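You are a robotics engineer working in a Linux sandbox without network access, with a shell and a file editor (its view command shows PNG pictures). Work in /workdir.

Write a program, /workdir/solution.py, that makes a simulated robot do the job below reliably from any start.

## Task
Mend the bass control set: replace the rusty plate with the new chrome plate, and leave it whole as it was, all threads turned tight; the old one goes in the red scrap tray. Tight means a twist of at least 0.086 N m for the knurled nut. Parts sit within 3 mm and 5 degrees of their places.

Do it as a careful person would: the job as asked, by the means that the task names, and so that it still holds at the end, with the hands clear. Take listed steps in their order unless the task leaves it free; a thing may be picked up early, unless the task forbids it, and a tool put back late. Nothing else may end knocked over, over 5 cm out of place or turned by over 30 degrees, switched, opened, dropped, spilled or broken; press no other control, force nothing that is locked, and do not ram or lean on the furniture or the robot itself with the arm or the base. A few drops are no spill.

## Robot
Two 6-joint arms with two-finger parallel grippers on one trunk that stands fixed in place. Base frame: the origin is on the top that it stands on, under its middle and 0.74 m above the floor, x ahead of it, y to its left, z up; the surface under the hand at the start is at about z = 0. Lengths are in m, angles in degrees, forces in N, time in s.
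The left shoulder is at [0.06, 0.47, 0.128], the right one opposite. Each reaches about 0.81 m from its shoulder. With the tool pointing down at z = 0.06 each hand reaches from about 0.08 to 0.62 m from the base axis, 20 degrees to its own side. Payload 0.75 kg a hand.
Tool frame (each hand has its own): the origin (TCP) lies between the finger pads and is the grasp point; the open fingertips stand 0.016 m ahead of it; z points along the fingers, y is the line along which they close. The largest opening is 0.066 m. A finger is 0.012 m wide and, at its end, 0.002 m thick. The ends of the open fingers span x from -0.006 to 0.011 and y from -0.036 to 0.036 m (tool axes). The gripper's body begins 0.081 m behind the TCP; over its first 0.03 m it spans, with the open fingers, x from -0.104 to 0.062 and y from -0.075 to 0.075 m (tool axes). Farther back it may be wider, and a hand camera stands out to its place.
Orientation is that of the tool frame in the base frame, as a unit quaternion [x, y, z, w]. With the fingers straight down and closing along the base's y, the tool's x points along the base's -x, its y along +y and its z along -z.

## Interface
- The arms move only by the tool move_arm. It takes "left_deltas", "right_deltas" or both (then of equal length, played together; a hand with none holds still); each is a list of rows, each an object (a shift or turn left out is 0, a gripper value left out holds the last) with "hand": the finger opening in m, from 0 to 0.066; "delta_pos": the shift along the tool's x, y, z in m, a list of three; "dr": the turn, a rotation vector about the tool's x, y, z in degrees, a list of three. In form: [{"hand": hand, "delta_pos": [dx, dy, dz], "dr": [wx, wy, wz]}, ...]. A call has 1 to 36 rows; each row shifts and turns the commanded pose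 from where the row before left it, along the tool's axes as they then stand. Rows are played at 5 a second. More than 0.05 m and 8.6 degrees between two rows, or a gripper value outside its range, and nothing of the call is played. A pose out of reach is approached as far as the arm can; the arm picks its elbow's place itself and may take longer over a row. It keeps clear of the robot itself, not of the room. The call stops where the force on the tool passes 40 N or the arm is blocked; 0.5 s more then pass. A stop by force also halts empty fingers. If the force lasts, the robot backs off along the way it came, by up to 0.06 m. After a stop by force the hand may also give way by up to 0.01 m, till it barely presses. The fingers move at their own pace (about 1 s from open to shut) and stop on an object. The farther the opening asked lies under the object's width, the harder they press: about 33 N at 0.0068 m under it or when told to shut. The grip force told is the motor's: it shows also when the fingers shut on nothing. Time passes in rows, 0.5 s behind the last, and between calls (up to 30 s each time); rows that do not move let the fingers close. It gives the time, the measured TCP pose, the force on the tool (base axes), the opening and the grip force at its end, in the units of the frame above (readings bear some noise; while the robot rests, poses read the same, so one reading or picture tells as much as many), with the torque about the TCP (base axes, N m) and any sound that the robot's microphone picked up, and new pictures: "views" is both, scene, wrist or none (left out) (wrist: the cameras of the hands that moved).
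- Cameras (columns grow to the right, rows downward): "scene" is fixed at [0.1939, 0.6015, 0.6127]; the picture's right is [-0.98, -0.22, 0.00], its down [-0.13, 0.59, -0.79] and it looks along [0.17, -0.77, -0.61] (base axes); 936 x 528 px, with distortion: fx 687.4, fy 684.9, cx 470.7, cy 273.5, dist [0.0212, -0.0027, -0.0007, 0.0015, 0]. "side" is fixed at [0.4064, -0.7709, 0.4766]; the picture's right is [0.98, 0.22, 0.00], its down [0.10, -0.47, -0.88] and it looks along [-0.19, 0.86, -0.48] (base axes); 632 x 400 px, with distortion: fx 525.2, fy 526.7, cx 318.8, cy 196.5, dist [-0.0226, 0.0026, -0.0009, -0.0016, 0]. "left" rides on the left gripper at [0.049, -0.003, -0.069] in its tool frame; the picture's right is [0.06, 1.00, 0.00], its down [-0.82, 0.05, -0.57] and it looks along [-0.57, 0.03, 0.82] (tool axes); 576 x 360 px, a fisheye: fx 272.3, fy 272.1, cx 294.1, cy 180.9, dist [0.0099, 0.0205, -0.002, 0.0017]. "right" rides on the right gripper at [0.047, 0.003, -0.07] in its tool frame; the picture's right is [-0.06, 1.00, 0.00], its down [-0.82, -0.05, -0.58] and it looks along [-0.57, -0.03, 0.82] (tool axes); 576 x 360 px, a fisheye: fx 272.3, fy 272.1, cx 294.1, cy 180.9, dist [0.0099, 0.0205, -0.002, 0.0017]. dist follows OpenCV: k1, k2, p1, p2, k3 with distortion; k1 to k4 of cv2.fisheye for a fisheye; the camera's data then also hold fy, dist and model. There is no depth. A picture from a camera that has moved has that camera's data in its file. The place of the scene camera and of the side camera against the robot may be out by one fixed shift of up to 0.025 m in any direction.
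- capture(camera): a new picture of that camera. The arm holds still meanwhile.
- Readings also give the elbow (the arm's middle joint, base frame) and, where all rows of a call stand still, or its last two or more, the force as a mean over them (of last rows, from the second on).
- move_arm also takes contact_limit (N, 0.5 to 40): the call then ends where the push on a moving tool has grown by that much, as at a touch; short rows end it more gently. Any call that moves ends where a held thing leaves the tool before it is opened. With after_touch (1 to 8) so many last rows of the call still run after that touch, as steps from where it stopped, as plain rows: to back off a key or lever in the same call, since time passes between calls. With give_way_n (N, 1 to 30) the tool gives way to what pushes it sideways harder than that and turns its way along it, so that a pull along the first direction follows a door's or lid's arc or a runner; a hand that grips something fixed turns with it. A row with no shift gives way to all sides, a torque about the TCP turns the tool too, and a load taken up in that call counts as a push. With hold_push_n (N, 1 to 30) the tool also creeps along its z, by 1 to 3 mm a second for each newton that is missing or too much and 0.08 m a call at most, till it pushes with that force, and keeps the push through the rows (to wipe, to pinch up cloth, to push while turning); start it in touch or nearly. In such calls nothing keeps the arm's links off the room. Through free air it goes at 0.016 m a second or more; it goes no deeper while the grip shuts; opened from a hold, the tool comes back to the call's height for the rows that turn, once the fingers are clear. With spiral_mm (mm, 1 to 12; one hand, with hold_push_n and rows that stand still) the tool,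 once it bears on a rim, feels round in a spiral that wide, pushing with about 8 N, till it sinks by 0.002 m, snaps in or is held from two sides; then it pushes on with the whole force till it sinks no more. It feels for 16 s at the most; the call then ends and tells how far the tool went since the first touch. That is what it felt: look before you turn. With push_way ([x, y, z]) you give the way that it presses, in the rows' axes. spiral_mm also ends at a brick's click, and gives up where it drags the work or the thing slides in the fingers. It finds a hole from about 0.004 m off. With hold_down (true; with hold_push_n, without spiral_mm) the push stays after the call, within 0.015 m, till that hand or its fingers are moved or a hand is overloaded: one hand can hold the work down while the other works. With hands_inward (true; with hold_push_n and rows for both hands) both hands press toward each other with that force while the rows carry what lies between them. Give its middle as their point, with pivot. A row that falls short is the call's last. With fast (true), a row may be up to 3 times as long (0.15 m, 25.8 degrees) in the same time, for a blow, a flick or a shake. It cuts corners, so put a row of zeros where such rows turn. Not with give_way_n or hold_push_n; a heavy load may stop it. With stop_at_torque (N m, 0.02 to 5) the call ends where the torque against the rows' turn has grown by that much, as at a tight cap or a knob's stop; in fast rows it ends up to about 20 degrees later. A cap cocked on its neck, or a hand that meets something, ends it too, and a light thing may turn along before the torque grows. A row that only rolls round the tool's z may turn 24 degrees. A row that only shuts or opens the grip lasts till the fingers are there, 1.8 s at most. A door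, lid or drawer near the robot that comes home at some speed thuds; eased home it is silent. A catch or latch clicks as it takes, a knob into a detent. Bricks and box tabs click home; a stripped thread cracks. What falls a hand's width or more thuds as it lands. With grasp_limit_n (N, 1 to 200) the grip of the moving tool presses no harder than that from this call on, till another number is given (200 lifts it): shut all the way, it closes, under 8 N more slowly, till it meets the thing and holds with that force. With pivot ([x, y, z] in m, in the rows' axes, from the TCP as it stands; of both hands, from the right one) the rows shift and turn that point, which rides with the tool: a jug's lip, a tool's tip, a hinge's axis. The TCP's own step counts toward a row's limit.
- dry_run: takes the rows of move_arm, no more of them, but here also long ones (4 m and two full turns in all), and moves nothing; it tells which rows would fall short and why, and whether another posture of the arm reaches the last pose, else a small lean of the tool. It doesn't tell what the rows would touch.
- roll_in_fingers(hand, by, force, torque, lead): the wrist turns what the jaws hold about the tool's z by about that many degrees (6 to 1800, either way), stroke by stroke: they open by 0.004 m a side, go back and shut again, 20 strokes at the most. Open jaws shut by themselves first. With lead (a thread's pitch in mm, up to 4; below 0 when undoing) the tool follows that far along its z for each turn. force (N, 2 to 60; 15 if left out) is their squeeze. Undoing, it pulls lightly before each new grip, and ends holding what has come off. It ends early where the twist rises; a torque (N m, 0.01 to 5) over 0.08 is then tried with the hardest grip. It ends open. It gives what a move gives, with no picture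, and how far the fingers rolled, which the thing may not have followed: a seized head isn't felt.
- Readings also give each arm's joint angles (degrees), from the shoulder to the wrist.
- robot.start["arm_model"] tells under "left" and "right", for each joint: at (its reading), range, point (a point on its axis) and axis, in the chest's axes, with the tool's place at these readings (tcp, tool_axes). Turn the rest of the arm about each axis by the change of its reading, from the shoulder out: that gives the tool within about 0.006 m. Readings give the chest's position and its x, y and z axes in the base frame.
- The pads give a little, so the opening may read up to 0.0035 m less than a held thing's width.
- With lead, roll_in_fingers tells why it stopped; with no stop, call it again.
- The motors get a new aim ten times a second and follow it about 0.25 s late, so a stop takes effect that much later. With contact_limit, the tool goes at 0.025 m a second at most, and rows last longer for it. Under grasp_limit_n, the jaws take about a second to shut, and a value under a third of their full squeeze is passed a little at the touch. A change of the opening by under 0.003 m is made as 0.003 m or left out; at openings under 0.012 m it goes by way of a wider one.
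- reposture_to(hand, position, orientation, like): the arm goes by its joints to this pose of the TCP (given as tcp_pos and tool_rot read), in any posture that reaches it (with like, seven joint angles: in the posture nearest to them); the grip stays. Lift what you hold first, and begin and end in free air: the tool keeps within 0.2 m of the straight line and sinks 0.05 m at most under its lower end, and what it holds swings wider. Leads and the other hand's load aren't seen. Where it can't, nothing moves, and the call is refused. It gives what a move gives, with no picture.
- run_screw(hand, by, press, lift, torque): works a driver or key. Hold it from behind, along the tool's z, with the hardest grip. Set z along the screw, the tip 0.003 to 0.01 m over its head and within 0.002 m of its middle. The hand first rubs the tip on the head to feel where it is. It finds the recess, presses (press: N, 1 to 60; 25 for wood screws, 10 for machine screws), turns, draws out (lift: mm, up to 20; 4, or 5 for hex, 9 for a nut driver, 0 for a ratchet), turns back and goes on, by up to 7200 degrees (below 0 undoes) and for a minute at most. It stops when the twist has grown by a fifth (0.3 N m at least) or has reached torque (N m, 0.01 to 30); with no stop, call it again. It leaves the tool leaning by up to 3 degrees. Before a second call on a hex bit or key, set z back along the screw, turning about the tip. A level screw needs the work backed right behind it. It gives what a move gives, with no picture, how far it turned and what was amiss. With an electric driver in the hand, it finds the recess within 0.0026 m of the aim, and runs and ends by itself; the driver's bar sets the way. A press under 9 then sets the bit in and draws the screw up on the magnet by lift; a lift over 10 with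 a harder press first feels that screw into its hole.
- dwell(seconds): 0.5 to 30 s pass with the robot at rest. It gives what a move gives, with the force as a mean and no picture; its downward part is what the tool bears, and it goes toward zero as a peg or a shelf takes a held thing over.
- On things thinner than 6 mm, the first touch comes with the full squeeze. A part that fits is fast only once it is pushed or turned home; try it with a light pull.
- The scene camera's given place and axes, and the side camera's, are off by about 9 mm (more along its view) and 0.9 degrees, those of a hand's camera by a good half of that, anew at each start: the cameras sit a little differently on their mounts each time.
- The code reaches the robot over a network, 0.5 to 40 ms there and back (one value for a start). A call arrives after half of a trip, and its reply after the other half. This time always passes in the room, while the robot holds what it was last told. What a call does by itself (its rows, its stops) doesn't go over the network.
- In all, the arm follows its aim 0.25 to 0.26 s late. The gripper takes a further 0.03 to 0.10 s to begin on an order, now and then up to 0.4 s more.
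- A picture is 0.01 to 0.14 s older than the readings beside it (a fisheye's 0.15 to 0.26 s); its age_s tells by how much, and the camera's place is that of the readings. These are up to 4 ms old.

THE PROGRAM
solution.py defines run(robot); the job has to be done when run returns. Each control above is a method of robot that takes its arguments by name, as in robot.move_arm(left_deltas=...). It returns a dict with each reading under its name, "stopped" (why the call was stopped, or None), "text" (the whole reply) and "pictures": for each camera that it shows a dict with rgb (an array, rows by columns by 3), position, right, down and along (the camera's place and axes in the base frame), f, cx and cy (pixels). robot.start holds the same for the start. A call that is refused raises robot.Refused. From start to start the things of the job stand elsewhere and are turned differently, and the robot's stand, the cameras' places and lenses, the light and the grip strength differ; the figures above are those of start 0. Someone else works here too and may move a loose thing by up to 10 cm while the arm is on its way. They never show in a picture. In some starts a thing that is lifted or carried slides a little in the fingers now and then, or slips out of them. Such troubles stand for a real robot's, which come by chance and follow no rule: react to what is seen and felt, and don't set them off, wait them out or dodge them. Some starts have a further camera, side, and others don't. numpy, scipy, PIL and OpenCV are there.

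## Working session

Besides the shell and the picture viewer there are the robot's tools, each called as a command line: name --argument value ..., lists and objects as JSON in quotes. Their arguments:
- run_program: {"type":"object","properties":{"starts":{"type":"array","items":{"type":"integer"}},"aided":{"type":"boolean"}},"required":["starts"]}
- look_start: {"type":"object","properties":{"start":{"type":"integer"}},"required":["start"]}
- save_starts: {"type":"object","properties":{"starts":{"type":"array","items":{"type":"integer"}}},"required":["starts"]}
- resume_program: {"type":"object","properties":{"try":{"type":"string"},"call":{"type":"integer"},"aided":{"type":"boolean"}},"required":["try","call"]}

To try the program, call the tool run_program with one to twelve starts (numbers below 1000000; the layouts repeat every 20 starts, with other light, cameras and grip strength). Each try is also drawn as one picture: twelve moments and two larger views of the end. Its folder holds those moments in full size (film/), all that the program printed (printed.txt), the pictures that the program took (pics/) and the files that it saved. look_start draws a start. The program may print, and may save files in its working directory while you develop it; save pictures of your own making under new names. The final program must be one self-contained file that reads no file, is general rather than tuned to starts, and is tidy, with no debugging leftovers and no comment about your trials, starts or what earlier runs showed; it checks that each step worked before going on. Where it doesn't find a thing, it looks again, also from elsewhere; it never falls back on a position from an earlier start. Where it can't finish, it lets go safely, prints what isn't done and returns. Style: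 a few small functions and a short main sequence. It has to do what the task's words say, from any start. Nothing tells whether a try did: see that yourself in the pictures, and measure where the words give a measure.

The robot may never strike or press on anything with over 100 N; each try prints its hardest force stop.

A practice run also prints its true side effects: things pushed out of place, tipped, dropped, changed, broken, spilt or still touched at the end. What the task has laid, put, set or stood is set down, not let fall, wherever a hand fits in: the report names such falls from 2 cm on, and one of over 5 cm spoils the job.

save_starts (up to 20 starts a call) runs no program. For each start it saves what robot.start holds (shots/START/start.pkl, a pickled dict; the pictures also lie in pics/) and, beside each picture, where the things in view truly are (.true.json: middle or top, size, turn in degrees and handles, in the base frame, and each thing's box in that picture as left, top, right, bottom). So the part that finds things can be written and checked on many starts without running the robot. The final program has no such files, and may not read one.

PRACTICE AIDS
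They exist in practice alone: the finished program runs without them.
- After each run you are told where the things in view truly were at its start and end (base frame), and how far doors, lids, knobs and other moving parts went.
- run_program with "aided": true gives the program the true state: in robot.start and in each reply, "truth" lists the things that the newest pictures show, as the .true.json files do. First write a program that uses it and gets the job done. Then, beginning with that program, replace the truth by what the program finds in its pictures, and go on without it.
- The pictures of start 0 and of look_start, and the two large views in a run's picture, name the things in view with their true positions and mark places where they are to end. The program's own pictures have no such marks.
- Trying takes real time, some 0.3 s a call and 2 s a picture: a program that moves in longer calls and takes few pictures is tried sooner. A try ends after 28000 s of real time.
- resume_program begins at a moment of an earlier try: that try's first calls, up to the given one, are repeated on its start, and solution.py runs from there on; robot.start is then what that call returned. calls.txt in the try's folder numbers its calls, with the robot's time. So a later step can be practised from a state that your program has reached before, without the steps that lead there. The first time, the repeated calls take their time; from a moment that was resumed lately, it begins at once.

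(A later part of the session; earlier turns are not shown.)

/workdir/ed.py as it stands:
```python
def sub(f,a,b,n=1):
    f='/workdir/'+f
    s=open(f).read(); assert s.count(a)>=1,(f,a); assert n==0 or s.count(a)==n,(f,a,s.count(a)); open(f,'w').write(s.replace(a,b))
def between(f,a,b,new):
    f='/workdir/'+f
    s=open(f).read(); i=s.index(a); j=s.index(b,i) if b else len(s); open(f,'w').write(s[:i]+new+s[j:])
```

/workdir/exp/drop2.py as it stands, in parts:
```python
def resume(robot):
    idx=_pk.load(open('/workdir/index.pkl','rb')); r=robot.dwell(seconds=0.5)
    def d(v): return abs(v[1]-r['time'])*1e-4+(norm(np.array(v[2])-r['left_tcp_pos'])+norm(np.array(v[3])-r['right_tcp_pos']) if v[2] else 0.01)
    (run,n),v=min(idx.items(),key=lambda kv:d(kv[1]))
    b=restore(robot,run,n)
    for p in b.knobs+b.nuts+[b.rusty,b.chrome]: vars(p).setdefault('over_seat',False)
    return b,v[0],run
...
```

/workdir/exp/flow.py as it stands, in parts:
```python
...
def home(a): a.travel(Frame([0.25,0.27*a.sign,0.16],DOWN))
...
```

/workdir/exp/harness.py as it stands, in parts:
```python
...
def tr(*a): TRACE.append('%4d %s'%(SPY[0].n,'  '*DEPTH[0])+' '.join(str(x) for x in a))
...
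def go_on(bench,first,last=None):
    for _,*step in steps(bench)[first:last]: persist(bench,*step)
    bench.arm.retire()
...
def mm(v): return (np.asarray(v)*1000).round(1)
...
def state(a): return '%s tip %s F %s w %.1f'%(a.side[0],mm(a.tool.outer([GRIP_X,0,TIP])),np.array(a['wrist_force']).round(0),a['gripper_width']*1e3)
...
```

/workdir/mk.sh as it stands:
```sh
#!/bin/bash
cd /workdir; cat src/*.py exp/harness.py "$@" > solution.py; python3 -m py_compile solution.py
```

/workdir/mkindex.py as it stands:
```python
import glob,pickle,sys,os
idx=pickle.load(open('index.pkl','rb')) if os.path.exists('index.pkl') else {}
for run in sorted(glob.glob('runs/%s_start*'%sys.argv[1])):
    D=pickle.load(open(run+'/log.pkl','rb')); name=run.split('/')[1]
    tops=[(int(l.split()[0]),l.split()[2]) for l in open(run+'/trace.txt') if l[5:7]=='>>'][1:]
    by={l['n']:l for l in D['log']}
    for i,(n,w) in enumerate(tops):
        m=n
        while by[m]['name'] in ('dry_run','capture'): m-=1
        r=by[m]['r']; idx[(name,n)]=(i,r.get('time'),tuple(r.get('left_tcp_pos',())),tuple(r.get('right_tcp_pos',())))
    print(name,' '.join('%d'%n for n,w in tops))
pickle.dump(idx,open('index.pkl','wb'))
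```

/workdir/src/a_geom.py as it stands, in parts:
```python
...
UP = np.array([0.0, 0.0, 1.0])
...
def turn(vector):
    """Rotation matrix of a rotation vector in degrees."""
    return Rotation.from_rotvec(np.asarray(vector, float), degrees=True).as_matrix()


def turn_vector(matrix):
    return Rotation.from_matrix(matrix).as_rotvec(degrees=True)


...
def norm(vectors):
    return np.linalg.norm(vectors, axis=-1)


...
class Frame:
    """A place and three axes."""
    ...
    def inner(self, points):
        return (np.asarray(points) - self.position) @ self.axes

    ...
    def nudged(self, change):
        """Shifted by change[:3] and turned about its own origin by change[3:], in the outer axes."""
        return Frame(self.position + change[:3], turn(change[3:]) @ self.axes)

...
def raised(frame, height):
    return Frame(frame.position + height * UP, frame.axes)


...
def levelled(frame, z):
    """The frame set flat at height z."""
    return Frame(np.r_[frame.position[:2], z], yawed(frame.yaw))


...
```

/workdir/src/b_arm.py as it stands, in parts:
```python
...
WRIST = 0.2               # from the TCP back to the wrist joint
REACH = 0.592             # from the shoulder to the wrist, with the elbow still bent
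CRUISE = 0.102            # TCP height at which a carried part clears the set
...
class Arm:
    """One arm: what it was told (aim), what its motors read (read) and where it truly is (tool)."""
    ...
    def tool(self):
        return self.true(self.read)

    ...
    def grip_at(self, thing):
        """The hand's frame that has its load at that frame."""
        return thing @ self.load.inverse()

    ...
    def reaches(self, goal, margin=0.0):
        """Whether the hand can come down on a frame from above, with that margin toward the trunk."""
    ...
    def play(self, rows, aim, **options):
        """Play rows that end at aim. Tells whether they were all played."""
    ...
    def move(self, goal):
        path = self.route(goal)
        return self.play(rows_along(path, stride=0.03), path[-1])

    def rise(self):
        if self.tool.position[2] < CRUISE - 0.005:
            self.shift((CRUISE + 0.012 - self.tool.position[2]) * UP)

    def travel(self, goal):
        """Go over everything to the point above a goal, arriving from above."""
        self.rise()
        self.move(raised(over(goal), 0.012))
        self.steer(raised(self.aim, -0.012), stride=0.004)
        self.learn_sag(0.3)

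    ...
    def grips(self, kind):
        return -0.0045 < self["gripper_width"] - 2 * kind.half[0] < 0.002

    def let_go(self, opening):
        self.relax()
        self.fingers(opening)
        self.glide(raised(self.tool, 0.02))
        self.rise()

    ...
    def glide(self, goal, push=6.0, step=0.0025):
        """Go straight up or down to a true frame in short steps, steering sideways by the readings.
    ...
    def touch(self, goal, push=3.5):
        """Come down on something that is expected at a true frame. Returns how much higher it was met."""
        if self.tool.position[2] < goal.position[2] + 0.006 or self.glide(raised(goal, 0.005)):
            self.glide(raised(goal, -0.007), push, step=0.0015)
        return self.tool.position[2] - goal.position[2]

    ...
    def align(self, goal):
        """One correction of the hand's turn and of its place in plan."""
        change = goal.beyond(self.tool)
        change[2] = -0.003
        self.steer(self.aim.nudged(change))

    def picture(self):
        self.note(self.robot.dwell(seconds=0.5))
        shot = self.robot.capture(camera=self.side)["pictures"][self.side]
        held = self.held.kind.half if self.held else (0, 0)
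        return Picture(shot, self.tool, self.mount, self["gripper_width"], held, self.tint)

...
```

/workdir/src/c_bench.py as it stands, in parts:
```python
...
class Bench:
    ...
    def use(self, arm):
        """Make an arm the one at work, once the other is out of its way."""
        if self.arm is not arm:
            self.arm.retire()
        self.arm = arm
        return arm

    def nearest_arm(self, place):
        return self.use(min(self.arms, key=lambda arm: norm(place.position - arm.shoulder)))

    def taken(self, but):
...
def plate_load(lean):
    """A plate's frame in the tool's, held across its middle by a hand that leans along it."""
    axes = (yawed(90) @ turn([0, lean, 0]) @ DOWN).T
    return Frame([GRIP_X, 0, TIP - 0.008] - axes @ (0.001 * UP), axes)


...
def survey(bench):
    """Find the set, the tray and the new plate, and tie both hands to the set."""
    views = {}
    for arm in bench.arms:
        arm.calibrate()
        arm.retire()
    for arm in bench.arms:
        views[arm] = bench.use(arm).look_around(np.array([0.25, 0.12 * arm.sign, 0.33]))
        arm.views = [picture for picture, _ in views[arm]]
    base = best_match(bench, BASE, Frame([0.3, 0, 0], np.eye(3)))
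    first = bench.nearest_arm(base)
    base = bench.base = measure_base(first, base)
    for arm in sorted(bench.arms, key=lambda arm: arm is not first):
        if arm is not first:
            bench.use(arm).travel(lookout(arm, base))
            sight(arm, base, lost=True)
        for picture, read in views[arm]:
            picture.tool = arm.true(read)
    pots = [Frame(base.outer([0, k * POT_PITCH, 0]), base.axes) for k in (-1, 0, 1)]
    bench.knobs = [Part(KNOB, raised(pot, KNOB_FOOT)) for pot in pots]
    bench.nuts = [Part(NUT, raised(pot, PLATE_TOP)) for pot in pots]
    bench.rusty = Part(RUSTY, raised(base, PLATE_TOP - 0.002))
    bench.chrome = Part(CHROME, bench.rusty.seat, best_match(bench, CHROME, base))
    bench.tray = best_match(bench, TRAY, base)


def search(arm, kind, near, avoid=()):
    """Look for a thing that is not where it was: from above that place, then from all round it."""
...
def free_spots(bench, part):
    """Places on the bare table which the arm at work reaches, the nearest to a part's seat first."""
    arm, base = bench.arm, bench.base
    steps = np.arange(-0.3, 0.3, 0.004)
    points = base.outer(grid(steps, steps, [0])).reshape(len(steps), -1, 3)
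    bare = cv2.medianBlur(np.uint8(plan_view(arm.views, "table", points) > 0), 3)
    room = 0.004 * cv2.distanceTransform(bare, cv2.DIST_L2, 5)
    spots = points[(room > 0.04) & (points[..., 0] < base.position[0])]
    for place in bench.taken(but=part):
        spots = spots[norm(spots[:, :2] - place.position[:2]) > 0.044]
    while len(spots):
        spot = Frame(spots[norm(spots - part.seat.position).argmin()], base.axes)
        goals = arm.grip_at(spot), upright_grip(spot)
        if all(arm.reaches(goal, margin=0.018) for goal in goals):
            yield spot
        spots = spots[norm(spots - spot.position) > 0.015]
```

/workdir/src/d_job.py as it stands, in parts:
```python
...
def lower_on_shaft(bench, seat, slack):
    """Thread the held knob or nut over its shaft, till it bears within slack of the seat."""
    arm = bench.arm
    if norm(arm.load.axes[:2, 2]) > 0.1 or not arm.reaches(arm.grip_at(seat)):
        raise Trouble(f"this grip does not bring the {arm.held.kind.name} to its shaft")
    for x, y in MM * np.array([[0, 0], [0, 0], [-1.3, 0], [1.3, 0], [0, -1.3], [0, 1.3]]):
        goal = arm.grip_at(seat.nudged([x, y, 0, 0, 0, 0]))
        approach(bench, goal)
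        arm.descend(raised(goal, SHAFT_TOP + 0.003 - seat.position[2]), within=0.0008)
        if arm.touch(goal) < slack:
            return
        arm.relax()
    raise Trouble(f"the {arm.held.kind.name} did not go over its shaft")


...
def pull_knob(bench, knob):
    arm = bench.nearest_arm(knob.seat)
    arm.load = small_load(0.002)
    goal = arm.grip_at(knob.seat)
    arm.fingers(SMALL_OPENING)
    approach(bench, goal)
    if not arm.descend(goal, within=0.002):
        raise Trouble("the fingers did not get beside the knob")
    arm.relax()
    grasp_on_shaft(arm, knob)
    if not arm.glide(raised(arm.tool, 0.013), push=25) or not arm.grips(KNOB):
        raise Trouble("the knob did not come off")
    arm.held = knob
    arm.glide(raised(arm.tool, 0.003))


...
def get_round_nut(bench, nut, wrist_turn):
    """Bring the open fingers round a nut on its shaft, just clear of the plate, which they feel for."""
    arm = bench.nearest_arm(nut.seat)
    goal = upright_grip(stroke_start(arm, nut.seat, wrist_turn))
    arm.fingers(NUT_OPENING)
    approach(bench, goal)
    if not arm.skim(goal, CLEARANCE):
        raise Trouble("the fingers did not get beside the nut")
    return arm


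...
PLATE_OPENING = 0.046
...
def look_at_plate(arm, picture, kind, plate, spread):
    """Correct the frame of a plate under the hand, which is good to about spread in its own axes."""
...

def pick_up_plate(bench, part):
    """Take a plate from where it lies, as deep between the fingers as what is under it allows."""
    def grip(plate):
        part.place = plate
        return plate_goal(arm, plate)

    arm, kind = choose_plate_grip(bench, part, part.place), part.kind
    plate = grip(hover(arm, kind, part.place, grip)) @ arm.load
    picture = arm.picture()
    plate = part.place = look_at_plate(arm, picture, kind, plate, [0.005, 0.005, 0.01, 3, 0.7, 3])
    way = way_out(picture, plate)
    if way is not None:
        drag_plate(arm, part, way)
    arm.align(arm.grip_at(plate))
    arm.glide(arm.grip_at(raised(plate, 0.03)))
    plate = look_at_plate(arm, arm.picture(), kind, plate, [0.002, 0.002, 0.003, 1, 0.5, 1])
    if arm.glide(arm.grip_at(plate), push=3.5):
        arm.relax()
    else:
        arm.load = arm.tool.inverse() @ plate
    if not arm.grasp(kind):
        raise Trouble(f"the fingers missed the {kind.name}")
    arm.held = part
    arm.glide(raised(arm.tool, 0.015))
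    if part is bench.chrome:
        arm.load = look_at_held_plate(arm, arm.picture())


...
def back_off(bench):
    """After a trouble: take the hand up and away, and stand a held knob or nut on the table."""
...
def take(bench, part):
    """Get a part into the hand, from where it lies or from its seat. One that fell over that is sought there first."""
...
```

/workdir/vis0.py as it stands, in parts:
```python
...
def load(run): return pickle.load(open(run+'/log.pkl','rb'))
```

```bash
cd /workdir && python3 - <<'E'
from ed import *
sub('src/c_bench.py','''    def nearest_arm(self, place):
        return self.use(min(self.arms, key=lambda arm: norm(place.position - arm.shoulder)))
''','''    def nearest_arm(self, place):
        return min(self.arms, key=lambda arm: norm(place.position - arm.shoulder))
''')
sub('src/c_bench.py','first = bench.nearest_arm(base)','first = bench.use(bench.nearest_arm(base))')
sub('src/d_job.py','arm = bench.nearest_arm(knob.seat)','arm = bench.use(bench.nearest_arm(knob.seat))')
sub('src/d_job.py','arm = bench.nearest_arm(nut.seat)','arm = bench.use(bench.nearest_arm(nut.seat))')
sub('src/c_bench.py','''    """Places on the bare table which the arm at work reaches, the nearest to a part's seat first."""''',
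'''    """Places on the bare table which the arm at work reaches.

    First come those near a part's seat that the arm which is to fit it reaches with ease.
    """''')
sub('src/c_bench.py','''    while len(spots):
        spot = Frame(spots[norm(spots - part.seat.position).argmin()], base.axes)
''','''    strain = norm(spots + (CRUISE + WRIST) * UP - bench.nearest_arm(part.seat).shoulder) - (REACH - 0.015)
    spots = spots[np.argsort(norm(spots - part.seat.position) + 20 * np.maximum(strain, 0))]
    while len(spots):
        spot = Frame(spots[0], base.axes)
''')
E
cat exp/go.py; python3 mkindex.py 059 | grep start82; awk '$1>=1540 && $1<=1552' runs/059_start82/trace.txt | cut -c1-100; sed -n '1545,1553p' runs/059_start82/calls.txt | cut -c1-100
```

```text
def main(robot):
    bench,i,run=resume(robot); print(run,i)
    back_off(bench); go_on(bench,6,8)
059_start82 68 158 250 337 490 643 800 909 1014 1267 1550 1619 1676 1748 1801 1871 1927 1999 2054 2121 2174 2244 2298 2367 2423 2493 2548 2628 2684
1549     glide True miss [-0.6  0.7 -0.1  1.1  0.7  0.1] l tip [369.7  70.6  58.2] F [ 2. -2. -5.] w
1550 >> fit_nut nut14.9
1550   >> carry nut14.9
1550     >> pick_up nut14.9
1545 1511.5 s move_arm
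1546 1512.2 s move_arm
1547 1512.9 s move_arm
1548 1513.7 s move_arm
1549 1514.4 s move_arm
1550 1515.5 s move_arm
1551 1518.4 s move_arm
1552 1519.7 s move_arm
1553 1521.0 s move_arm
```

```bash
cd /workdir && cat > /tmp/st.py <<'E'
import glob,re,numpy as np
out=[]
for f in sorted(glob.glob('runs/0[3-5]*_start*/trace.txt')):
    s=open(f).read()
    m=re.search(r'measure_base \[([^\]]*)\] \[([^\]]*)\]',s)
    if not m: continue
    p=np.array(m.group(1).split(),float)/1e3; yaw=np.radians(float(m.group(2).split()[2]))
    w=0
    for k in(-1,0,1):
        q=p+k*.052*np.array([-np.sin(yaw),np.cos(yaw),0]); q[2]=.302
        w=max(w,min(np.linalg.norm(q-[.06,.47*sg,.128]) for sg in(-1,1)))
    out.append((round(w,4),f.split('/')[1],p.round(3).tolist()))
out.sort(reverse=True)
for o in out[:14]: print(o)
print(len(out))
E
python3 /tmp/st.py; python3 - <<'E'
import pickle,numpy as np
s=pickle.load(open('/workdir/shots/5000/start.pkl','rb'))
m=s['arm_model']['left']
js=m['joints'] if isinstance(m,dict) and 'joints' in m else m
print(js)
E
```

```text
(np.float64(0.586), '036_start38', [0.365, 0.052, 0.0])
(np.float64(0.5859), '047_start58', [0.364, 0.052, 0.0])
(np.float64(0.5858), '059_start78', [0.364, 0.052, 0.0])
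(np.float64(0.5854), '036_start33', [0.367, 0.056, 0.0])
(np.float64(0.5851), '039_start53', [0.366, 0.055, 0.0])
(np.float64(0.585), '052_start73', [0.366, 0.055, 0.0])
(np.float64(0.5849), '059_start80', [0.368, -0.047, 0.0])
(np.float64(0.5848), '045_start13', [0.366, 0.055, 0.0])
(np.float64(0.5846), '051_start0', [0.368, -0.047, 0.0])
(np.float64(0.5846), '046_start10', [0.368, -0.047, 0.0])
(np.float64(0.5846), '040_start0', [0.368, -0.046, 0.0])
(np.float64(0.5845), '045_start0', [0.368, -0.047, 0.0])
(np.float64(0.5845), '035_start30', [0.368, -0.046, 0.0])
(np.float64(0.5844), '057_start0', [0.368, -0.046, 0.0])
142
{'at': [52.0, 18.99, 0.0, 56.74, 0.06, 105.6, 51.72], 'range': [[-175.0, 175.0], [-104.0, 70.0], [0.0, 0.0], [2.0, 178.0], [-175.0, 175.0], [-105.0, 126.0], [-175.0, 175.0]], 'point': [[0.06, 0.47, -0.048], [0.06, 0.47, 0.0], [0.06, 0.47, 0.0], [0.1548, 0.3487, 0.2643], [0.2741, 0.1959, 0.3136], [0.3337, 0.1196, 0.3383], [0.3322, 0.1214, 0.2336]], 'axis': [[0.0, 0.0, -1.0], [0.7881, 0.6156, 0.0], [0.0, 0.0, 0.0], [0.7881, 0.6156, 0.0], [-0.5966, 0.7637, -0.2466], [0.7882, 0.6154, -0.001], [0.0151, -0.0176, 0.9997]], 'slides': [False, False, False, False, False, False, False], 'tcp': [0.3308, 0.1231, 0.1386], 'tool_axes': [[-0.9999, 0.0044, 0.0144], [0.0046, 0.9998, 0.0176], [-0.0143, 0.0176, -0.9997]]}
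```

```bash
cd /workdir && python3 - <<'E'
from ed import *
sub('src/d_job.py','''    if norm(arm.load.axes[:2, 2]) > 0.1 or not arm.reaches(arm.grip_at(seat)):
        raise''','''    in_reach = arm is bench.nearest_arm(seat) or arm.reaches(arm.grip_at(seat))
    if norm(arm.load.axes[:2, 2]) > 0.1 or not in_reach:
        raise''')
E
cat > exp/go.py <<'E'

def main(robot):
    bench,i,run=resume(robot); print(run,i)
    go_on(bench,i,i+1)
E
./mk.sh exp/drop2.py exp/go.py
```

```text
(no output)
```

resume_program --try "059_start82" --call 1550

```text
start 82: the program ran to its end; ended at 1956 s after 502 calls; force stops 0; side effects: none; picture: runs/060_start82/film.png
truly, at the start (base frame, m): chrome plate middle [0.242, 0.136, 0.019], turned -10.0 degrees; knurled nut middle [0.366, 0.112, 0.039], turned -90.0 degrees; dome knob middle [0.366, 0.112, 0.053], turned -90.0 degrees; knurled nut middle [0.366, 0.06, 0.039], turned -90.0 degrees; dome knob middle [0.366, 0.06, 0.053], turned -90.0 degrees; knurled nut middle [0.366, 0.008, 0.039], turned -90.0 degrees; dome knob middle [0.366, 0.008, 0.053], turned -90.0 degrees; rusty plate middle [0.366, 0.06, 0.035], turned -90.0 degrees; red scrap tray top [0.34, -0.152, 0.004], turned -96.0 degrees; plate rest middle [0.242, 0.136, 0.009], turned -100.0 degrees; scrap tray middle [0.34, -0.152, 0.014], turned -96.0 degrees; leaflet middle [0.588, 0.034, 0.133], turned -89.0 degrees; keeper bar middle [0.351, -0.38, 0.018], turned -90.0 degrees; ferrite bar middle [0.296, -0.38, 0.018], turned -90.0 degrees; keeper bar middle [0.406, -0.38, 0.018], turned -90.0 degrees; ribbed board middle [0.351, -0.38, 0.007], turned -90.0 degrees
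truly, at the end (base frame, m): chrome plate middle [0.366, 0.06, 0.035], turned -90.0 degrees; knurled nut middle [0.366, 0.112, 0.039], turned 119.0 degrees; dome knob middle [0.366, 0.194, 0.009], turned -90.0 degrees; knurled nut middle [0.366, 0.06, 0.039], turned 69.0 degrees; dome knob middle [0.295, 0.06, 0.009], turned -89.0 degrees; knurled nut middle [0.366, 0.008, 0.039], turned 156.0 degrees; dome knob middle [0.297, -0.006, 0.009], turned -90.0 degrees; rusty plate middle [0.341, -0.161, 0.005], turned 172.0 degrees; red scrap tray top [0.34, -0.155, 0.004], turned -96.0 degrees; ferrite bar middle [0.296, -0.38, 0.018], turned -90.0 degrees; keeper bar middle [0.351, -0.38, 0.018], turned -90.0 degrees; ribbed board middle [0.351, -0.38, 0.007], turned -90.0 degrees; keeper bar middle [0.406, -0.38, 0.018], turned -90.0 degrees; pickup base middle [0.291, -0.56, 0.023], turned -90.0 degrees; pickup shell middle [0.411, -0.56, 0.011], turned -90.0 degrees; plate rest middle [0.242, 0.136, 0.009], turned -100.0 degrees
059_start82 10
1659 this grip does not bring nut; 1748 nut does not stand under han; calls 2051 real 226
```

```bash
cd /workdir && awk '$1>=1700 && $1<=1800' runs/060_start82/trace.txt | grep -v ' roll \|fit_base\|correct' | cut -c1-140 | head -30; echo; awk '$1>=1548 && $1<=1620' runs/059_start80/trace.txt | grep -v ' roll \|fit_base\|correct' | cut -c1-140 | head -20; echo;  awk '$1>=2066 && $1<=2135' runs/059_start87/trace.txt | grep -v ' roll \|fit_base\|correct' | cut -c1-140 | head -20
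```

```text
1709     glide True miss [-0.1 -1.4  1.  -1.4  0.5  0. ] r tip [273.5  33.4  21.6] F [-2. -2. -5.] w 33.7
1710     >> hover
1715       find nut r30 [273.3  35.3   0. ] [ 0.   0.  -0.1] d [2.4 3.2] s 0.83
1715 >> fit_nut nut14.9
1715   >> carry nut14.9
1715     >> pick_up nut14.9
1719       >> hover
1724         find nut r30 [273.3  35.3   0. ] [ 0.   0.  -0.1] d [0. 0.] s 0.85
1727       >> hover
1731         find nut r30 [274.1  35.3   0. ] [ 0.  0. -0.] d [0.8 0. ] s 0.84
1746       glide True miss [ 0.6  0.2 -0.   0.4  0.2  0.1] l tip [274.7  35.6  35. ] F [-0. -0.  2.] w 33.7
1748       find nut r8 [278.9  40.1   0. ] [ 0.  0. -0.] d [4.8 4.8] s -0.50
1748       fit_outline [278.9  40.1   0. ] [ 0.  0. -0.] d [0. 0. 0. 0. 0. 0.] q 0.00
1748       !! pick_up Trouble('the nut does not stand under the hand')
1748 >> back_off
1765   glide True miss [-0.6  1.7  0.9  1.5  0.6  0.1] l tip [274.3  36.7  55.1] F [-0.  2. -5.] w 45.6
1766 >> fit_nut nut14.9
1766   >> carry nut14.9
1766     >> pick_up nut14.9
1767       >> hover
1772         find nut r30 [286.1   8.9   0. ] [ 0.   0.  -0.1] d [ 12.8 -26.4] s -0.48
1772         >> search
1788           find nut r140 [202.9  80.1   0. ] [ 0.   0.  -0.1] d [-70.4  44.8] s 0.71
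1793         find nut r30 [204.5  77.7   0. ] [ 0.   0.  -0.1] d [ 1.6 -2.4] s 0.80
1796       >> hover
1800         find nut r30 [205.3  77.7   0. ] [ 0.  0. -0.] d [0.8 0. ] s 0.85

1549         find nut r30 [ 298.7 -138.7    0. ] [ 0.   0.  -1.1] d [0.  1.6] s 0.88
1552       >> hover
1556         find nut r30 [ 298.7 -138.7    0. ] [ 0.  0. -1.] d [0. 0.] s 0.90
1572       glide True miss [-0.1 -0.3 -1.1  0.4 -0.2 -0.2] r tip [ 298.6 -138.9   33.9] F [2. 1. 4.] w 33.6
1574       find nut r8 [ 295.5 -145.9    0. ] [ 0.  0. -1.] d [-3.2 -7.2] s -0.50
1574       fit_outline [ 295.5 -145.9    0. ] [ 0.  0. -1.] d [0. 0. 0. 0. 0. 0.] q 0.00
1574       !! pick_up Trouble('the nut does not stand under the hand')
1574 >> back_off
1590   glide True miss [-0.6 -0.2 -0.7 -0.8  0.7  0.2] r tip [ 296.4 -140.    52.5] F [ 0. -1. -5.] w 45.8
1591 >> fit_nut nut-99.0
1591   >> carry nut-99.0
1591     >> pick_up nut-99.0
1592       >> hover
1597         find nut r30 [ 324.3 -123.5    0. ] [ 0.   0.  -1.1] d [25.6 15.2] s -0.35
1597         >> search
1612           find nut r140 [ 226.7 -106.7    0. ] [ 0.   0.  -1.1] d [-72.  32.] s 0.90
1617         find nut r30 [ 226.7 -113.1    0. ] [ 0.   0.  -1.1] d [ 0.  -6.4] s 0.83
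1620       >> hover

2068       find knob r30 [266.6 199.8   0. ] [ 0.   0.  -0.1] d [ 0.  -0.8] s 0.98
2071     >> hover
2075       find knob r30 [267.4 200.6   0. ] [0.  0.  0.2] d [0.8 0.8] s 0.98
2090     glide True miss [-0.1 -0.3 -0.1 -0.5 -0.1  0.2] l tip [267.3 200.1  34.9] F [ 0. -0.  3.] w 33.7
2092     find knob r8 [264.2 193.4   0. ] [0.  0.  0.2] d [-3.2 -7.2] s -0.50
2092     fit_outline [264.2 193.4   0. ] [0.  0.  0.2] d [0. 0. 0. 0. 0. 0.] q 0.00
2092     !! pick_up Trouble('the knob does not stand under the hand')
2092 >> back_off
2106   glide True miss [-0.7  0.7  0.2  0.8  0.6 -0. ] l tip [265.9 201.4  54.7] F [-0.  1. -5.] w 45.5
2107 >> carry knob112.3
2107   >> pick_up knob112.3
2108     >> hover
2113       find knob r30 [271.4 229.4   0. ] [ 0.   0.  -0.1] d [ 4.8 29.6] s -0.48
2113       >> search
2128         find knob r140 [314.6 247.8   0. ] [ 0.   0.  -0.1] d [48. 48.] s 0.93
2133       find knob r30 [314.6 245.4   0. ] [ 0.   0.  -0.1] d [ 0.  -2.4] s 0.97
```

```bash
cd /workdir && cat > /tmp/sl.py <<'E'
import glob,re,numpy as np
for f in sorted(glob.glob('runs/05[2789]_start*/trace.txt')):
    L=open(f).read().split('\n'); out=[]
    for i,l in enumerate(L):
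        if '>> pick_up_plate' in l:
            blk=[]
            for m in L[i+1:]:
                if '>>' in m and not any(k in m for k in('hover','choose','search')): break
                blk.append(m)
            fits=[m for m in blk if 'fit_outline' in m]; fd=[m for m in blk if 'find ' in m]
            if len(fits)>=2 and fd:
                d=np.array(re.search(r' d \[([^\]]*)\]',fits[1]).group(1).split(),float)
                z=float(re.search(r'\[([^\]]*)\]',fd[-1]).group(1).split()[2])
                out.append('z%d:%.1f%s'%(z,d[0],'!' if any('!!' in m for m in blk) else ''))
    print(f.split('/')[1],' '.join(out))
E
python3 /tmp/sl.py
```

```text
052_start66 z9:0.1
052_start67 z18:-0.3
052_start68 z18:0.0! z18:-0.2
052_start69 z18:0.1
052_start70 z18:-0.6
052_start71 z18:-0.0
052_start72 z18:-0.3
052_start73 z18:0.5
052_start74 z18:-0.1
052_start75 z18:-0.9 z0:-0.9
052_start76 z18:0.2
052_start77 
057_start0 z18:0.5 z18:0.2 z9:-1.0! z9:-0.7! z9:-0.9! z9:-0.6! z9:-1.0! z9:-0.9! z9:-0.2!
057_start1 z9:-1.5 z0:-3.9! z0:-2.2! z0:-1.7! z0:-1.3! z0:-1.9! z0:-1.2! z0:-1.6! z0:-1.6! z0:-1.5! z0:-1.6!
057_start11 z18:0.0 z18:1.9!
057_start13 z18:1.1 z18:0.8 z0:2.1! z0:1.6! z0:1.1! z0:1.8! z0:1.7! z0:1.5! z0:2.3! z0:2.1! z0:2.7! z0:2.7!
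057_start16 z9:0.5 z9:1.5! z0:0.7 z0:-0.4!
057_start2 z18:0.2 z0:0.0 z9:0.8 z0:1.1! z0:0.9! z0:0.6! z0:1.2! z0:0.9! z0:0.3! z0:0.8! z0:1.4! z0:0.4! z0:0.8!
057_start4 z18:-1.0 z0:-2.4! z0:-2.2! z0:-2.4! z0:-2.6! z0:-2.7! z0:-2.5! z0:-2.4! z0:-3.0! z0:-2.9! z0:-2.8!
057_start7 z18:0.1 z0:-0.2! z0:0.3! z0:0.1! z0:0.4! z0:-0.0! z0:0.1! z0:0.6! z0:0.3! z0:-0.0! z0:0.4!
058_start0 z18:0.1 z18:0.3 z0:0.1 z0:-0.7 z0:0.6 z18:-0.2 z0:0.1
058_start1 z9:-1.2 z9:-1.8 z0:-4.2! z0:-3.9! z0:-4.1! z0:-4.5! z0:-4.6!
058_start11 z18:0.1 z18:-0.0
058_start2 z18:0.6 z0:0.1 z0:0.7 z0:0.8 z0:0.3 z0:0.9
058_start4 z18:-1.0 z0:-2.5 z0:-2.3 z0:-0.6 z0:-1.2
058_start7 z18:0.3 z0:0.0 z0:0.5
059_start78 z18:0.7
059_start79 z18:-0.1
059_start80 z18:0.3
059_start81 z18:-1.2
059_start82 z9:0.4
059_start83 z18:0.3
059_start84 z18:-1.1
059_start85 z18:1.0
059_start86 z9:0.1
059_start87 z18:0.1
059_start88 z18:-0.7
059_start89 z18:0.1
```

```bash
cd /workdir && cat > /tmp/sl2.py <<'E'
import glob,re,numpy as np
R=[]
for f in sorted(glob.glob('runs/0[345]*_start*/trace.txt')):
    if f.split('/')[1][:3] not in('039','047','052','054','059','058','057'): continue
    L=open(f).read().split('\n')
    for i,l in enumerate(L):
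        if '>> pick_up_plate chrome' in l:
            blk=[]
            for m in L[i+1:]:
                if '>>' in m and not any(k in m for k in('hover','choose','search')): break
                blk.append(m)
            fits=[m for m in blk if 'fit_outline' in m]; fd=[m for m in blk if 'find ' in m]
            if len(fits)>=2 and fd:
                d=[np.array(re.search(r' d \[([^\]]*)\]',x).group(1).split(),float) for x in fits[:2]]
                z=float(re.search(r'\[([^\]]*)\]',fd[-1]).group(1).split()[2])
                R.append((round(z+d[0][2],1),round(z+d[0][2]+d[1][2],1),z,f.split('/')[1]))
            break
R.sort(); print(len(R)); print(*R[:12],sep='\n'); print(R[-3:])
E
python3 /tmp/sl2.py
```

```text
71
(np.float64(-1.3), np.float64(-1.0), 0.0, '039_start46')
(np.float64(-1.1), np.float64(-0.7), 0.0, '039_start43')
(np.float64(-0.4), np.float64(-0.3), 0.0, '039_start47')
(np.float64(-0.4), np.float64(-0.2), 0.0, '039_start45')
(np.float64(-0.2), np.float64(-0.4), 0.0, '039_start52')
(np.float64(0.0), np.float64(-0.4), 0.0, '039_start48')
(np.float64(0.0), np.float64(-0.2), 0.0, '039_start42')
(np.float64(0.6), np.float64(0.9), 0.0, '039_start49')
(np.float64(0.7), np.float64(1.5), 0.0, '039_start51')
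(np.float64(1.1), np.float64(1.6), 0.0, '039_start44')
(np.float64(1.3), np.float64(1.7), 0.0, '039_start53')
(np.float64(1.7), np.float64(1.6), 0.0, '039_start50')
[(np.float64(20.1), np.float64(19.5), 18.0, '052_start71'), (np.float64(20.1), np.float64(20.2), 18.0, '057_start13'), (np.float64(20.3), np.float64(20.3), 18.0, '052_start73')]
```

```bash
cd /workdir && sed -i "s/not in('039',/not in(/" /tmp/sl2.py && python3 /tmp/sl2.py
```

```text
59
(np.float64(15.2), np.float64(17.3), 9.0, '047_start60')
(np.float64(15.9), np.float64(16.0), 18.0, '052_start75')
(np.float64(16.0), np.float64(16.0), 18.0, '047_start55')
(np.float64(16.6), np.float64(17.0), 9.0, '052_start66')
(np.float64(16.7), np.float64(17.3), 18.0, '047_start62')
(np.float64(16.9), np.float64(17.2), 18.0, '059_start79')
(np.float64(17.0), np.float64(17.1), 18.0, '054_start0')
(np.float64(17.0), np.float64(17.2), 18.0, '059_start80')
(np.float64(17.1), np.float64(17.2), 18.0, '047_start59')
(np.float64(17.1), np.float64(17.4), 18.0, '059_start83')
(np.float64(17.1), np.float64(17.6), 18.0, '052_start74')
(np.float64(17.1), np.float64(17.8), 18.0, '052_start72')
[(np.float64(20.1), np.float64(19.5), 18.0, '052_start71'), (np.float64(20.1), np.float64(20.2), 18.0, '057_start13'), (np.float64(20.3), np.float64(20.3), 18.0, '052_start73')]
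```

```bash
cd /workdir && python3 - <<'E'
from ed import *
sub('src/d_job.py','''    arm.align(arm.grip_at(plate))
    arm.glide(arm.grip_at(raised(plate, 0.03)))
    plate = look_at_plate(arm, arm.picture(), kind, plate, [0.002, 0.002, 0.003, 1, 0.5, 1])
    if arm.glide(''','''    plate = close_in(arm, kind, plate)
    if arm.glide(''')
sub('src/d_job.py','''def pick_up_plate(bench, part):''','''def close_in(arm, kind, plate):
    """Come down to just over a plate and look again. How far it seems to move sideways tells the hand's slant."""
    height = arm.tool.position[2]
    arm.align(arm.grip_at(plate))
    arm.glide(arm.grip_at(raised(plate, 0.03)))
    seen = look_at_plate(arm, arm.picture(), kind, plate, [0.002, 0.002, 0.003, 1, 0.5, 1])
    slant = np.degrees(plate.inner(seen.position)[0] / (height - arm.tool.position[2]))
    seen = Frame(seen.position, seen.axes @ turn([0, np.clip(slant, -4, 4), 0]))
    arm.align(arm.grip_at(seen))
    return seen


def pick_up_plate(bench, part):''')
E
cat > exp/go.py <<'E'

def main(robot):
    bench,i,run=resume(robot); print(run,i)
    part=bench.chrome
    for k in range(4):
        take(bench,part); arm=bench.arm; arm.rise()
        print('got',mm(arm.load.position).round(),(turn_vector(arm.load.axes@plate_load(0).axes.T)).round(0))
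        g=arm.grip_at(levelled(part.place,0)); arm.move(raised(arm.tool,0.03).nudged(np.r_[-.1,-.1,0,0,0,0])); arm.travel(g); arm.touch(g); part.place=levelled(arm.tool@arm.load,0); arm.let_go(PLATE_OPENING)
E
./mk.sh exp/drop2.py exp/go.py; python3 mkindex.py 058 | grep start1
```

```text
058_start1 68 154 232 281 299 351 369 421 438 487 504
058_start11 68 146 221 252 267 302 317 352 368 403 419
```

resume_program --try "058_start1" --call 232

```text
start 1: the program ran to its end; ended at 322 s after 58 calls; force stops 0; side effects: none; picture: runs/061_start1/film.png
truly, at the start (base frame, m): chrome plate middle [0.405, 0.202, 0.019], turned 32.0 degrees; knurled nut middle [0.316, 0.062, 0.039], turned -90.0 degrees; dome knob middle [0.316, 0.062, 0.053], turned -90.0 degrees; knurled nut middle [0.316, 0.01, 0.039], turned -90.0 degrees; dome knob middle [0.316, 0.01, 0.053], turned -90.0 degrees; knurled nut middle [0.316, -0.042, 0.039], turned -90.0 degrees; dome knob middle [0.316, -0.042, 0.053], turned -90.0 degrees; rusty plate middle [0.316, 0.01, 0.035], turned -90.0 degrees; red scrap tray top [0.223, -0.042, 0.004], turned 5.0 degrees; scrap tray middle [0.223, -0.042, 0.014], turned 5.0 degrees; plate rest middle [0.405, 0.202, 0.009], turned -58.0 degrees; leaflet middle [0.492, -0.111, 0.133], turned -82.0 degrees; keeper bar middle [0.301, -0.43, 0.018], turned -90.0 degrees; ferrite bar middle [0.246, -0.43, 0.018], turned -90.0 degrees
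truly, at the end (base frame, m): chrome plate middle [0.361, 0.278, 0.001], turned 21.0 degrees; knurled nut middle [0.316, 0.062, 0.039], turned -90.0 degrees; dome knob middle [0.316, 0.062, 0.053], turned -90.0 degrees; knurled nut middle [0.316, 0.01, 0.039], turned -90.0 degrees; dome knob middle [0.316, 0.01, 0.053], turned -90.0 degrees; knurled nut middle [0.316, -0.042, 0.039], turned -90.0 degrees; dome knob middle [0.316, -0.042, 0.053], turned -90.0 degrees; rusty plate middle [0.316, 0.01, 0.035], turned -90.0 degrees; red scrap tray top [0.223, -0.042, 0.004], turned 5.0 degrees; plate rest middle [0.405, 0.201, 0.009], turned -58.0 degrees; ferrite bar middle [0.246, -0.43, 0.018], turned -90.0 degrees; keeper bar middle [0.301, -0.43, 0.018], turned -90.0 degrees; ribbed board middle [0.301, -0.43, 0.007], turned -90.0 degrees; keeper bar middle [0.356, -0.43, 0.018], turned -90.0 degrees; pickup base middle [0.241, -0.61, 0.023], turned -90.0 degrees; scrap tray middle [0.223, -0.042, 0.014], turned 5.0 degrees
058_start1 2
got [ 2.  0. 17.] [-1. -1.  0.]
END Trouble('the chrome plate slipped out of the fingers')
calls 289 real 27
```

```bash
cd /workdir && cut -c1-170 runs/061_start1/trace.txt; grep -n "^ 2[78][0-9] \|^ 29" runs/061_start1/calls.txt | head -0; python3 - <<'E'
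import pickle,numpy as np
D=pickle.load(open('/workdir/runs/061_start1/log.pkl','rb'))
for l in D['log'][-22:]:
    r=l['r']
    if 'left_tcp_pos' in r: print(l['n'],l['name'],len(l['k'].get('left_deltas',[])),np.round(r['left_tcp_pos'],4),r['left_gripper_width'],r['left_grasp_force'],r['left_wrist_force'])
E
```

```text
 234 >> pick_up_plate chrome plate23.0
 234   >> choose_plate_grip chrome plate23.0
 239   >> hover
 244     find chrome plate r30 [405.9 264.6   0. ] [  0.    0.  111.7] d [ 0. -6.] s 0.90
 247   fit_outline [-0.1 -0.2  0.9] [-1.1 -0.2 -1.4] d [-0.1 -0.2  0.9 -1.1 -0.2 -1.4] q 0.96
 261   glide True miss [-0.4 -0.5  0.8  0.2 -0.2 -0.2] l tip [405.2 264.1  24.7] F [ 1. -1.  4.] w 45.9
 263   fit_outline [-3.3  1.1 -1.5] [ 0.8 -0.1  0.5] d [-3.3  1.1 -1.5  0.8 -0.1  0.5] q 0.94
 272   glide False miss [ 0.  -0.3  8.4 -0.4  0.2 -0. ] l tip [405.6 267.2   0.8] F [ 2. -2.  9.] w 46.2
 273   grasp True l tip [406.1 272.4   0.7] F [-2.  3. 10.] w 31.1
 285   glide True miss [-3.4  0.1 -0.9  0.8  1.7 -0.4] l tip [402.2 272.7  14.9] F [-1.  0. -7.] w 31.1
 287   fit_outline [ 1.9  0.1 17.1] [-1.1 -0.1 90. ] d [-0.8 -0.9 -0.2 -0.3 -0.4  0. ] q 0.86
 289 [move_arm] heard: thud / stopped in row 4 (left hand): the held thing left the tool; the commanded pose is now the measured one
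268 move_arm 1 [0.4081 0.2695 0.0264] 0.0459 0.1 [2.7, -2.4, 2.9]
269 move_arm 1 [0.4083 0.2695 0.0252] 0.0459 0.1 [1.2, -1.2, 3.8]
270 move_arm 1 [0.4084 0.2692 0.0225] 0.0459 0.1 [2.1, -1.8, 3.8]
271 move_arm 1 [0.408  0.2696 0.0202] 0.0459 0.1 [1.6, -1.2, 4.4]
272 move_arm 1 [0.4081 0.2694 0.0188] 0.0462 0.7 [1.9, -1.5, 8.6]
273 move_arm 3 [0.4086 0.2746 0.0188] 0.0311 33.2 [-2.5, 2.6, 9.6]
274 move_arm 1 [0.4086 0.2746 0.0187] 0.0311 33.2 [-1.9, 2.6, 5.9]
275 move_arm 1 [0.4086 0.2747 0.0187] 0.0311 32.6 [-0.5, 2.4, 0.9]
276 move_arm 1 [0.407  0.2744 0.0188] 0.0311 33.2 [-2.0, 1.9, -1.7]
277 move_arm 1 [0.4056 0.2748 0.0189] 0.0311 33.3 [-2.7, 2.9, -3.0]
278 move_arm 1 [0.4049 0.2753 0.0199] 0.0311 32.9 [-4.7, 2.0, -3.9]
279 move_arm 1 [0.4057 0.2744 0.0219] 0.0311 32.7 [-3.6, 1.9, -3.9]
280 move_arm 1 [0.4055 0.2747 0.0225] 0.0311 33.4 [-1.4, 1.3, -4.7]
281 move_arm 1 [0.4057 0.2746 0.024 ] 0.0311 33.3 [-1.5, 0.8, -7.2]
282 move_arm 1 [0.4057 0.2745 0.0259] 0.0311 33.2 [-1.3, 0.8, -7.6]
283 move_arm 1 [0.406  0.2745 0.0292] 0.0311 32.8 [0.4, -0.8, -6.3]
284 move_arm 1 [0.405  0.2751 0.0311] 0.0311 32.7 [-0.9, 0.8, -6.1]
285 move_arm 1 [0.4052 0.2747 0.0329] 0.0311 33.0 [-1.0, 0.4, -6.8]
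286 dwell 0 [0.4055 0.2746 0.0333] 0.0311 33.9 [-1.0, 1.1, -6.4]
288 move_arm 6 [0.4075 0.2739 0.1155] 0.0311 32.7 [0.0, 0.4, -6.1]
289 move_arm 5 [0.3364 0.2019 0.1338] 0.0 23.0 [2.8, -3.7, 1.3]
```

```bash
cd /workdir && cat > exp/go.py <<'E'

FORCE=[10]
def _grasp(arm,kind):
    arm.held=None; arm.play([{"hand":0},{},{}],arm.aim,grasp_limit_n=FORCE[0]); tr('grasp',state(arm),arm['grasp_force']); return arm.grips(kind)
Arm.grasp=_grasp
def main(robot):
    bench,i,run=resume(robot); print(run,i)
    part=bench.chrome; home=part.place
    for k in range(8):
        FORCE[0]=[8,15,8,15,8,15,200,200][k]
        try:
            take(bench,part); arm=bench.arm; arm.rise()
            print(FORCE,'got',mm(arm.load.position).round(),arm['gripper_width'],end=' ')
            g=arm.grip_at(levelled(Frame(home.position+[-.01,.005,0],part.place.axes),0)); a=arm.tool
            for j in range(3): arm.move(raised(a,0.03).nudged(np.r_[-.1,-.1,0,0,0,0])); arm.move(a)
            arm.travel(g); arm.touch(g); part.place=levelled(arm.tool@arm.load,0); arm.let_go(PLATE_OPENING); print('ok')
        except Trouble as e: print(FORCE,e); back_off(bench)
E
./mk.sh exp/drop2.py exp/go.py
```

```text
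(no output)
```

resume_program --try "058_start1" --call 232

```text
start 1: the program ran to its end; ended at 890 s after 709 calls; force stops 0; side effects: none; picture: runs/062_start1/film.png
truly, at the start (base frame, m): chrome plate middle [0.405, 0.202, 0.019], turned 32.0 degrees; knurled nut middle [0.316, 0.062, 0.039], turned -90.0 degrees; dome knob middle [0.316, 0.062, 0.053], turned -90.0 degrees; knurled nut middle [0.316, 0.01, 0.039], turned -90.0 degrees; dome knob middle [0.316, 0.01, 0.053], turned -90.0 degrees; knurled nut middle [0.316, -0.042, 0.039], turned -90.0 degrees; dome knob middle [0.316, -0.042, 0.053], turned -90.0 degrees; rusty plate middle [0.316, 0.01, 0.035], turned -90.0 degrees; red scrap tray top [0.223, -0.042, 0.004], turned 5.0 degrees; scrap tray middle [0.223, -0.042, 0.014], turned 5.0 degrees; plate rest middle [0.405, 0.202, 0.009], turned -58.0 degrees; leaflet middle [0.492, -0.111, 0.133], turned -82.0 degrees; keeper bar middle [0.301, -0.43, 0.018], turned -90.0 degrees; ferrite bar middle [0.246, -0.43, 0.018], turned -90.0 degrees
truly, at the end (base frame, m): chrome plate middle [0.397, 0.27, 0.001], turned 13.0 degrees; knurled nut middle [0.316, 0.062, 0.039], turned -90.0 degrees; dome knob middle [0.316, 0.062, 0.053], turned -90.0 degrees; knurled nut middle [0.316, 0.01, 0.039], turned -90.0 degrees; dome knob middle [0.316, 0.01, 0.053], turned -90.0 degrees; knurled nut middle [0.316, -0.042, 0.039], turned -90.0 degrees; dome knob middle [0.316, -0.042, 0.053], turned -90.0 degrees; rusty plate middle [0.316, 0.01, 0.035], turned -90.0 degrees; red scrap tray top [0.223, -0.042, 0.004], turned 5.0 degrees; plate rest middle [0.405, 0.202, 0.009], turned -58.0 degrees; ferrite bar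 middle [0.246, -0.43, 0.018], turned -90.0 degrees; keeper bar middle [0.301, -0.43, 0.018], turned -90.0 degrees; ribbed board middle [0.301, -0.43, 0.007], turned -90.0 degrees; keeper bar middle [0.356, -0.43, 0.018], turned -90.0 degrees; pickup base middle [0.241, -0.61, 0.023], turned -90.0 degrees; pickup shell middle [0.361, -0.61, 0.011], turned -90.0 degrees
058_start1 2
[8] the chrome plate slipped out of the fingers
[15] the chrome plate slipped out of the fingers
[8] got [ 3.  0. 17.] 0.0314 [8] the chrome plate slipped out of the fingers
501  did not lie free; [15] the chrome plate did not lie free
[8] got [ 2.  0. 17.] 0.0318 ok
[15] got [ 2.  0. 17.] 0.0314 ok
[200] got [ 2.  0. 17.] 0.0311 ok
[200] got [ 3.  0. 17.] 0.0311 ok
calls 940 real 310
```

```bash
cd /workdir && grep -v "choose\|>> hover\|>> pick\|find \|back_off" runs/062_start1/trace.txt | cut -c1-150 | awk '/fit_outline|glide False|grasp|left the|wipe/' | head -48
```

```text
 247   fit_outline [0.  0.2 0.2] [-0.6 -0.1 -1.3] d [ 0.   0.2  0.2 -0.6 -0.1 -1.3] q 0.96
 264   fit_outline [-4.1  1.  -1.1] [ 0.4 -0.1  0.6] d [-4.1  1.  -1.1  0.4 -0.1  0.6] q 0.98
 274   glide False miss [ 0.  -0.4  8.5 -0.1 -0.   0. ] l tip [405.8 267.9   0.6] F [ 3. -3. 13.] w 46.2
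 275   grasp l tip [405.1 273.2   0.5] F [-2.  2. 15.] w 31.8 6.6
 290   fit_outline [ 2.4  0.1 16.9] [-1.  -0.3 90.1] d [-0.4 -0.9 -0.6 -0.3 -0.8  0. ] q 0.81
 291 [move_arm] stopped in row 6 (left hand): the held thing left the tool; the commanded pose is now the measured one
 324   fit_outline [-0.2  0.6 -1.1] [-0.7 -0.   0.3] d [-0.2  0.6 -1.1 -0.7 -0.   0.3] q 0.99
 344   fit_outline [-4.   0.9 -0.1] [ 0.8 -0.2  0.8] d [-4.   0.9 -0.1  0.8 -0.2  0.8] q 0.97
 353   glide False miss [ 0.  -0.   8.9 -0.4  0.2  0.1] l tip [397.4 283.4   0.7] F [ 1. -1.  8.] w 46.2
 354   grasp l tip [397.8 288.6   0.6] F [-2.  2. 10.] w 31.4 11.5
 368   fit_outline [ 2.2  0.  17.3] [-1.6 -0.5 89.9] d [-0.8 -0.7 -0.6 -0.4 -1.1 -0.1] q 0.85
 369 [move_arm] stopped in row 6 (left hand): the held thing left the tool; the commanded pose is now the measured one
 397   fit_outline [ 0.7  1.4 -1.2] [-0.1 -0.1 -0.1] d [ 0.7  1.4 -1.2 -0.1 -0.1 -0.1] q 1.00
 416   fit_outline [-4.3  1.  -0. ] [ 0.4 -0.1  0.7] d [-4.3  1.  -0.   0.4 -0.1  0.7] q 0.93
 425   glide False miss [ 0.6  0.3  8.4 -0.   0.1  0.1] l tip [395.7 293.4   0.2] F [ 4. -2. 12.] w 46.2
 426   grasp l tip [394.7 300.2   0.1] F [-3.  4. 14.] w 31.8 8.0
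 440   fit_outline [ 3.   0.1 17. ] [-1.1 -0.6 89.9] d [-0.7 -0.4 -0.4 -0.3 -1.  -0.2] q 0.85
 444 [move_arm] heard: thud / stopped in row 5 (left hand): the held thing left the tool; the commanded pose is now the measured one
 477   fit_outline [-1.5  0.   0. ] [-0.9 -0.1 -0.7] d [-1.5  0.   0.  -0.9 -0.1 -0.7] q 1.00
 500     glide False miss [-0.3 -0.3  1.  -0.  -0.6 -0.2] l tip [306.5 213.8   1.9] F [ 1. -2. 10.] w 12.6
 501     wipe [-13.6  37.6  -0. ] l tip [295.8 244.4   1.5] F [ 6. -9.  7.] w 13.3
 531   fit_outline [ 0.1  1.8 -0.1] [-0.7 -0.1  0.2] d [ 0.1  1.8 -0.1 -0.7 -0.1  0.2] q 1.00
 550   fit_outline [-2.4  1.9 -0.3] [ 0.6 -0.   0.9] d [-2.4  1.9 -0.3  0.6 -0.   0.9] q 0.96
 558   glide False miss [ 0.8 -0.6  7.6 -0.1 -0.2  0. ] l tip [301.5 239.4   0.1] F [ 3. -2. 11.] w 46.2
 559   grasp l tip [299.1 245.6   0.3] F [-4.  5. 15.] w 32.6 6.6
 573   fit_outline [ 2.3  0.  17. ] [-1.1 -0.6 89.9] d [-1.3 -1.2  0.5 -0.2 -1.2 -0.1] q 0.85
 606 glide False miss [-0.7 -0.6  7.2  0.   0.3 -0.3] l tip [394.4 274.7   1.3] F [-3.  1. 10.] w 31.4
 634   fit_outline [ 0.5  1.5 -0.2] [-0.7 -0.1 -0.8] d [ 0.5  1.5 -0.2 -0.7 -0.1 -0.8] q 0.99
 652   fit_outline [-3.8  1.6 -0.6] [ 0.5 -0.1  0.8] d [-3.8  1.6 -0.6  0.5 -0.1  0.8] q 0.98
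 661   glide False miss [-0.2  0.2  8.2 -0.2  0.2  0. ] l tip [396.7 272.9   0.4] F [ 3. -3.  9.] w 45.9
 662   grasp l tip [396.7 277.    0.4] F [-1.  2. 11.] w 31.4 12.3
 676   fit_outline [ 2.   0.1 17. ] [-0.9 -0.5 89.9] d [-0.8 -0.2 -0.2 -0.2 -0.7 -0.1] q 0.85
 709 glide False miss [-0.1  0.3  7.2 -0.   0.  -0.1] l tip [394.8 275.5   1.2] F [-1.  2.  9.] w 31.4
 739   fit_outline [-0.3  0.4 -0.7] [-0.5 -0.1 -1.2] d [-0.3  0.4 -0.7 -0.5 -0.1 -1.2] q 0.99
 758   fit_outline [-4.3  1.2 -0.4] [ 0.4 -0.1  0.7] d [-4.3  1.2 -0.4  0.4 -0.1  0.7] q 0.99
 768   glide False miss [ 0.2  0.3  8.8 -0.1  0.3 -0.4] l tip [396.1 274.6   0.7] F [ 2. -0. 12.] w 46.6
 769   grasp l tip [395.9 280.2   0.5] F [-5.  5. 13.] w 31.1 33.0
 784   fit_outline [ 2.4  0.1 16.8] [-0.4 -0.5 90.2] d [-0.8 -0.3 -1.   0.  -0.3  0.5] q 0.82
 817 glide False miss [ 0.4 -0.3  7.2  0.  -0.2 -0. ] l tip [395.7 275.1   0.9] F [ 0. -2.  9.] w 31.1
 846   fit_outline [ 0.9 -0.6 -0. ] [-0.7 -0.1 -0.8] d [ 0.9 -0.6 -0.  -0.7 -0.1 -0.8] q 1.00
 864   fit_outline [-4.4  1.5 -1.1] [ 0.7 -0.1  0.6] d [-4.4  1.5 -1.1  0.7 -0.1  0.6] q 0.97
 873   glide False miss [ 0.5  0.3  8.8  0.1 -0.2  0.1] l tip [398.9 272.7   0.7] F [ 2. -2. 10.] w 46.2
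 874   grasp l tip [399.2 277.3   0.5] F [ 0.  2. 12.] w 31.1 33.0
 889   fit_outline [ 2.8  0.1 17.2] [-0.7 -0.1 89.6] d [-0.8 -0.4 -0.7 -0.4 -0.7 -0.5] q 0.82
 923 glide False miss [ 0.  -0.2  6.9 -0.  -0.1 -0.1] l tip [395.7 275.2   1. ] F [ 0. -1.  8.] w 31.1
```

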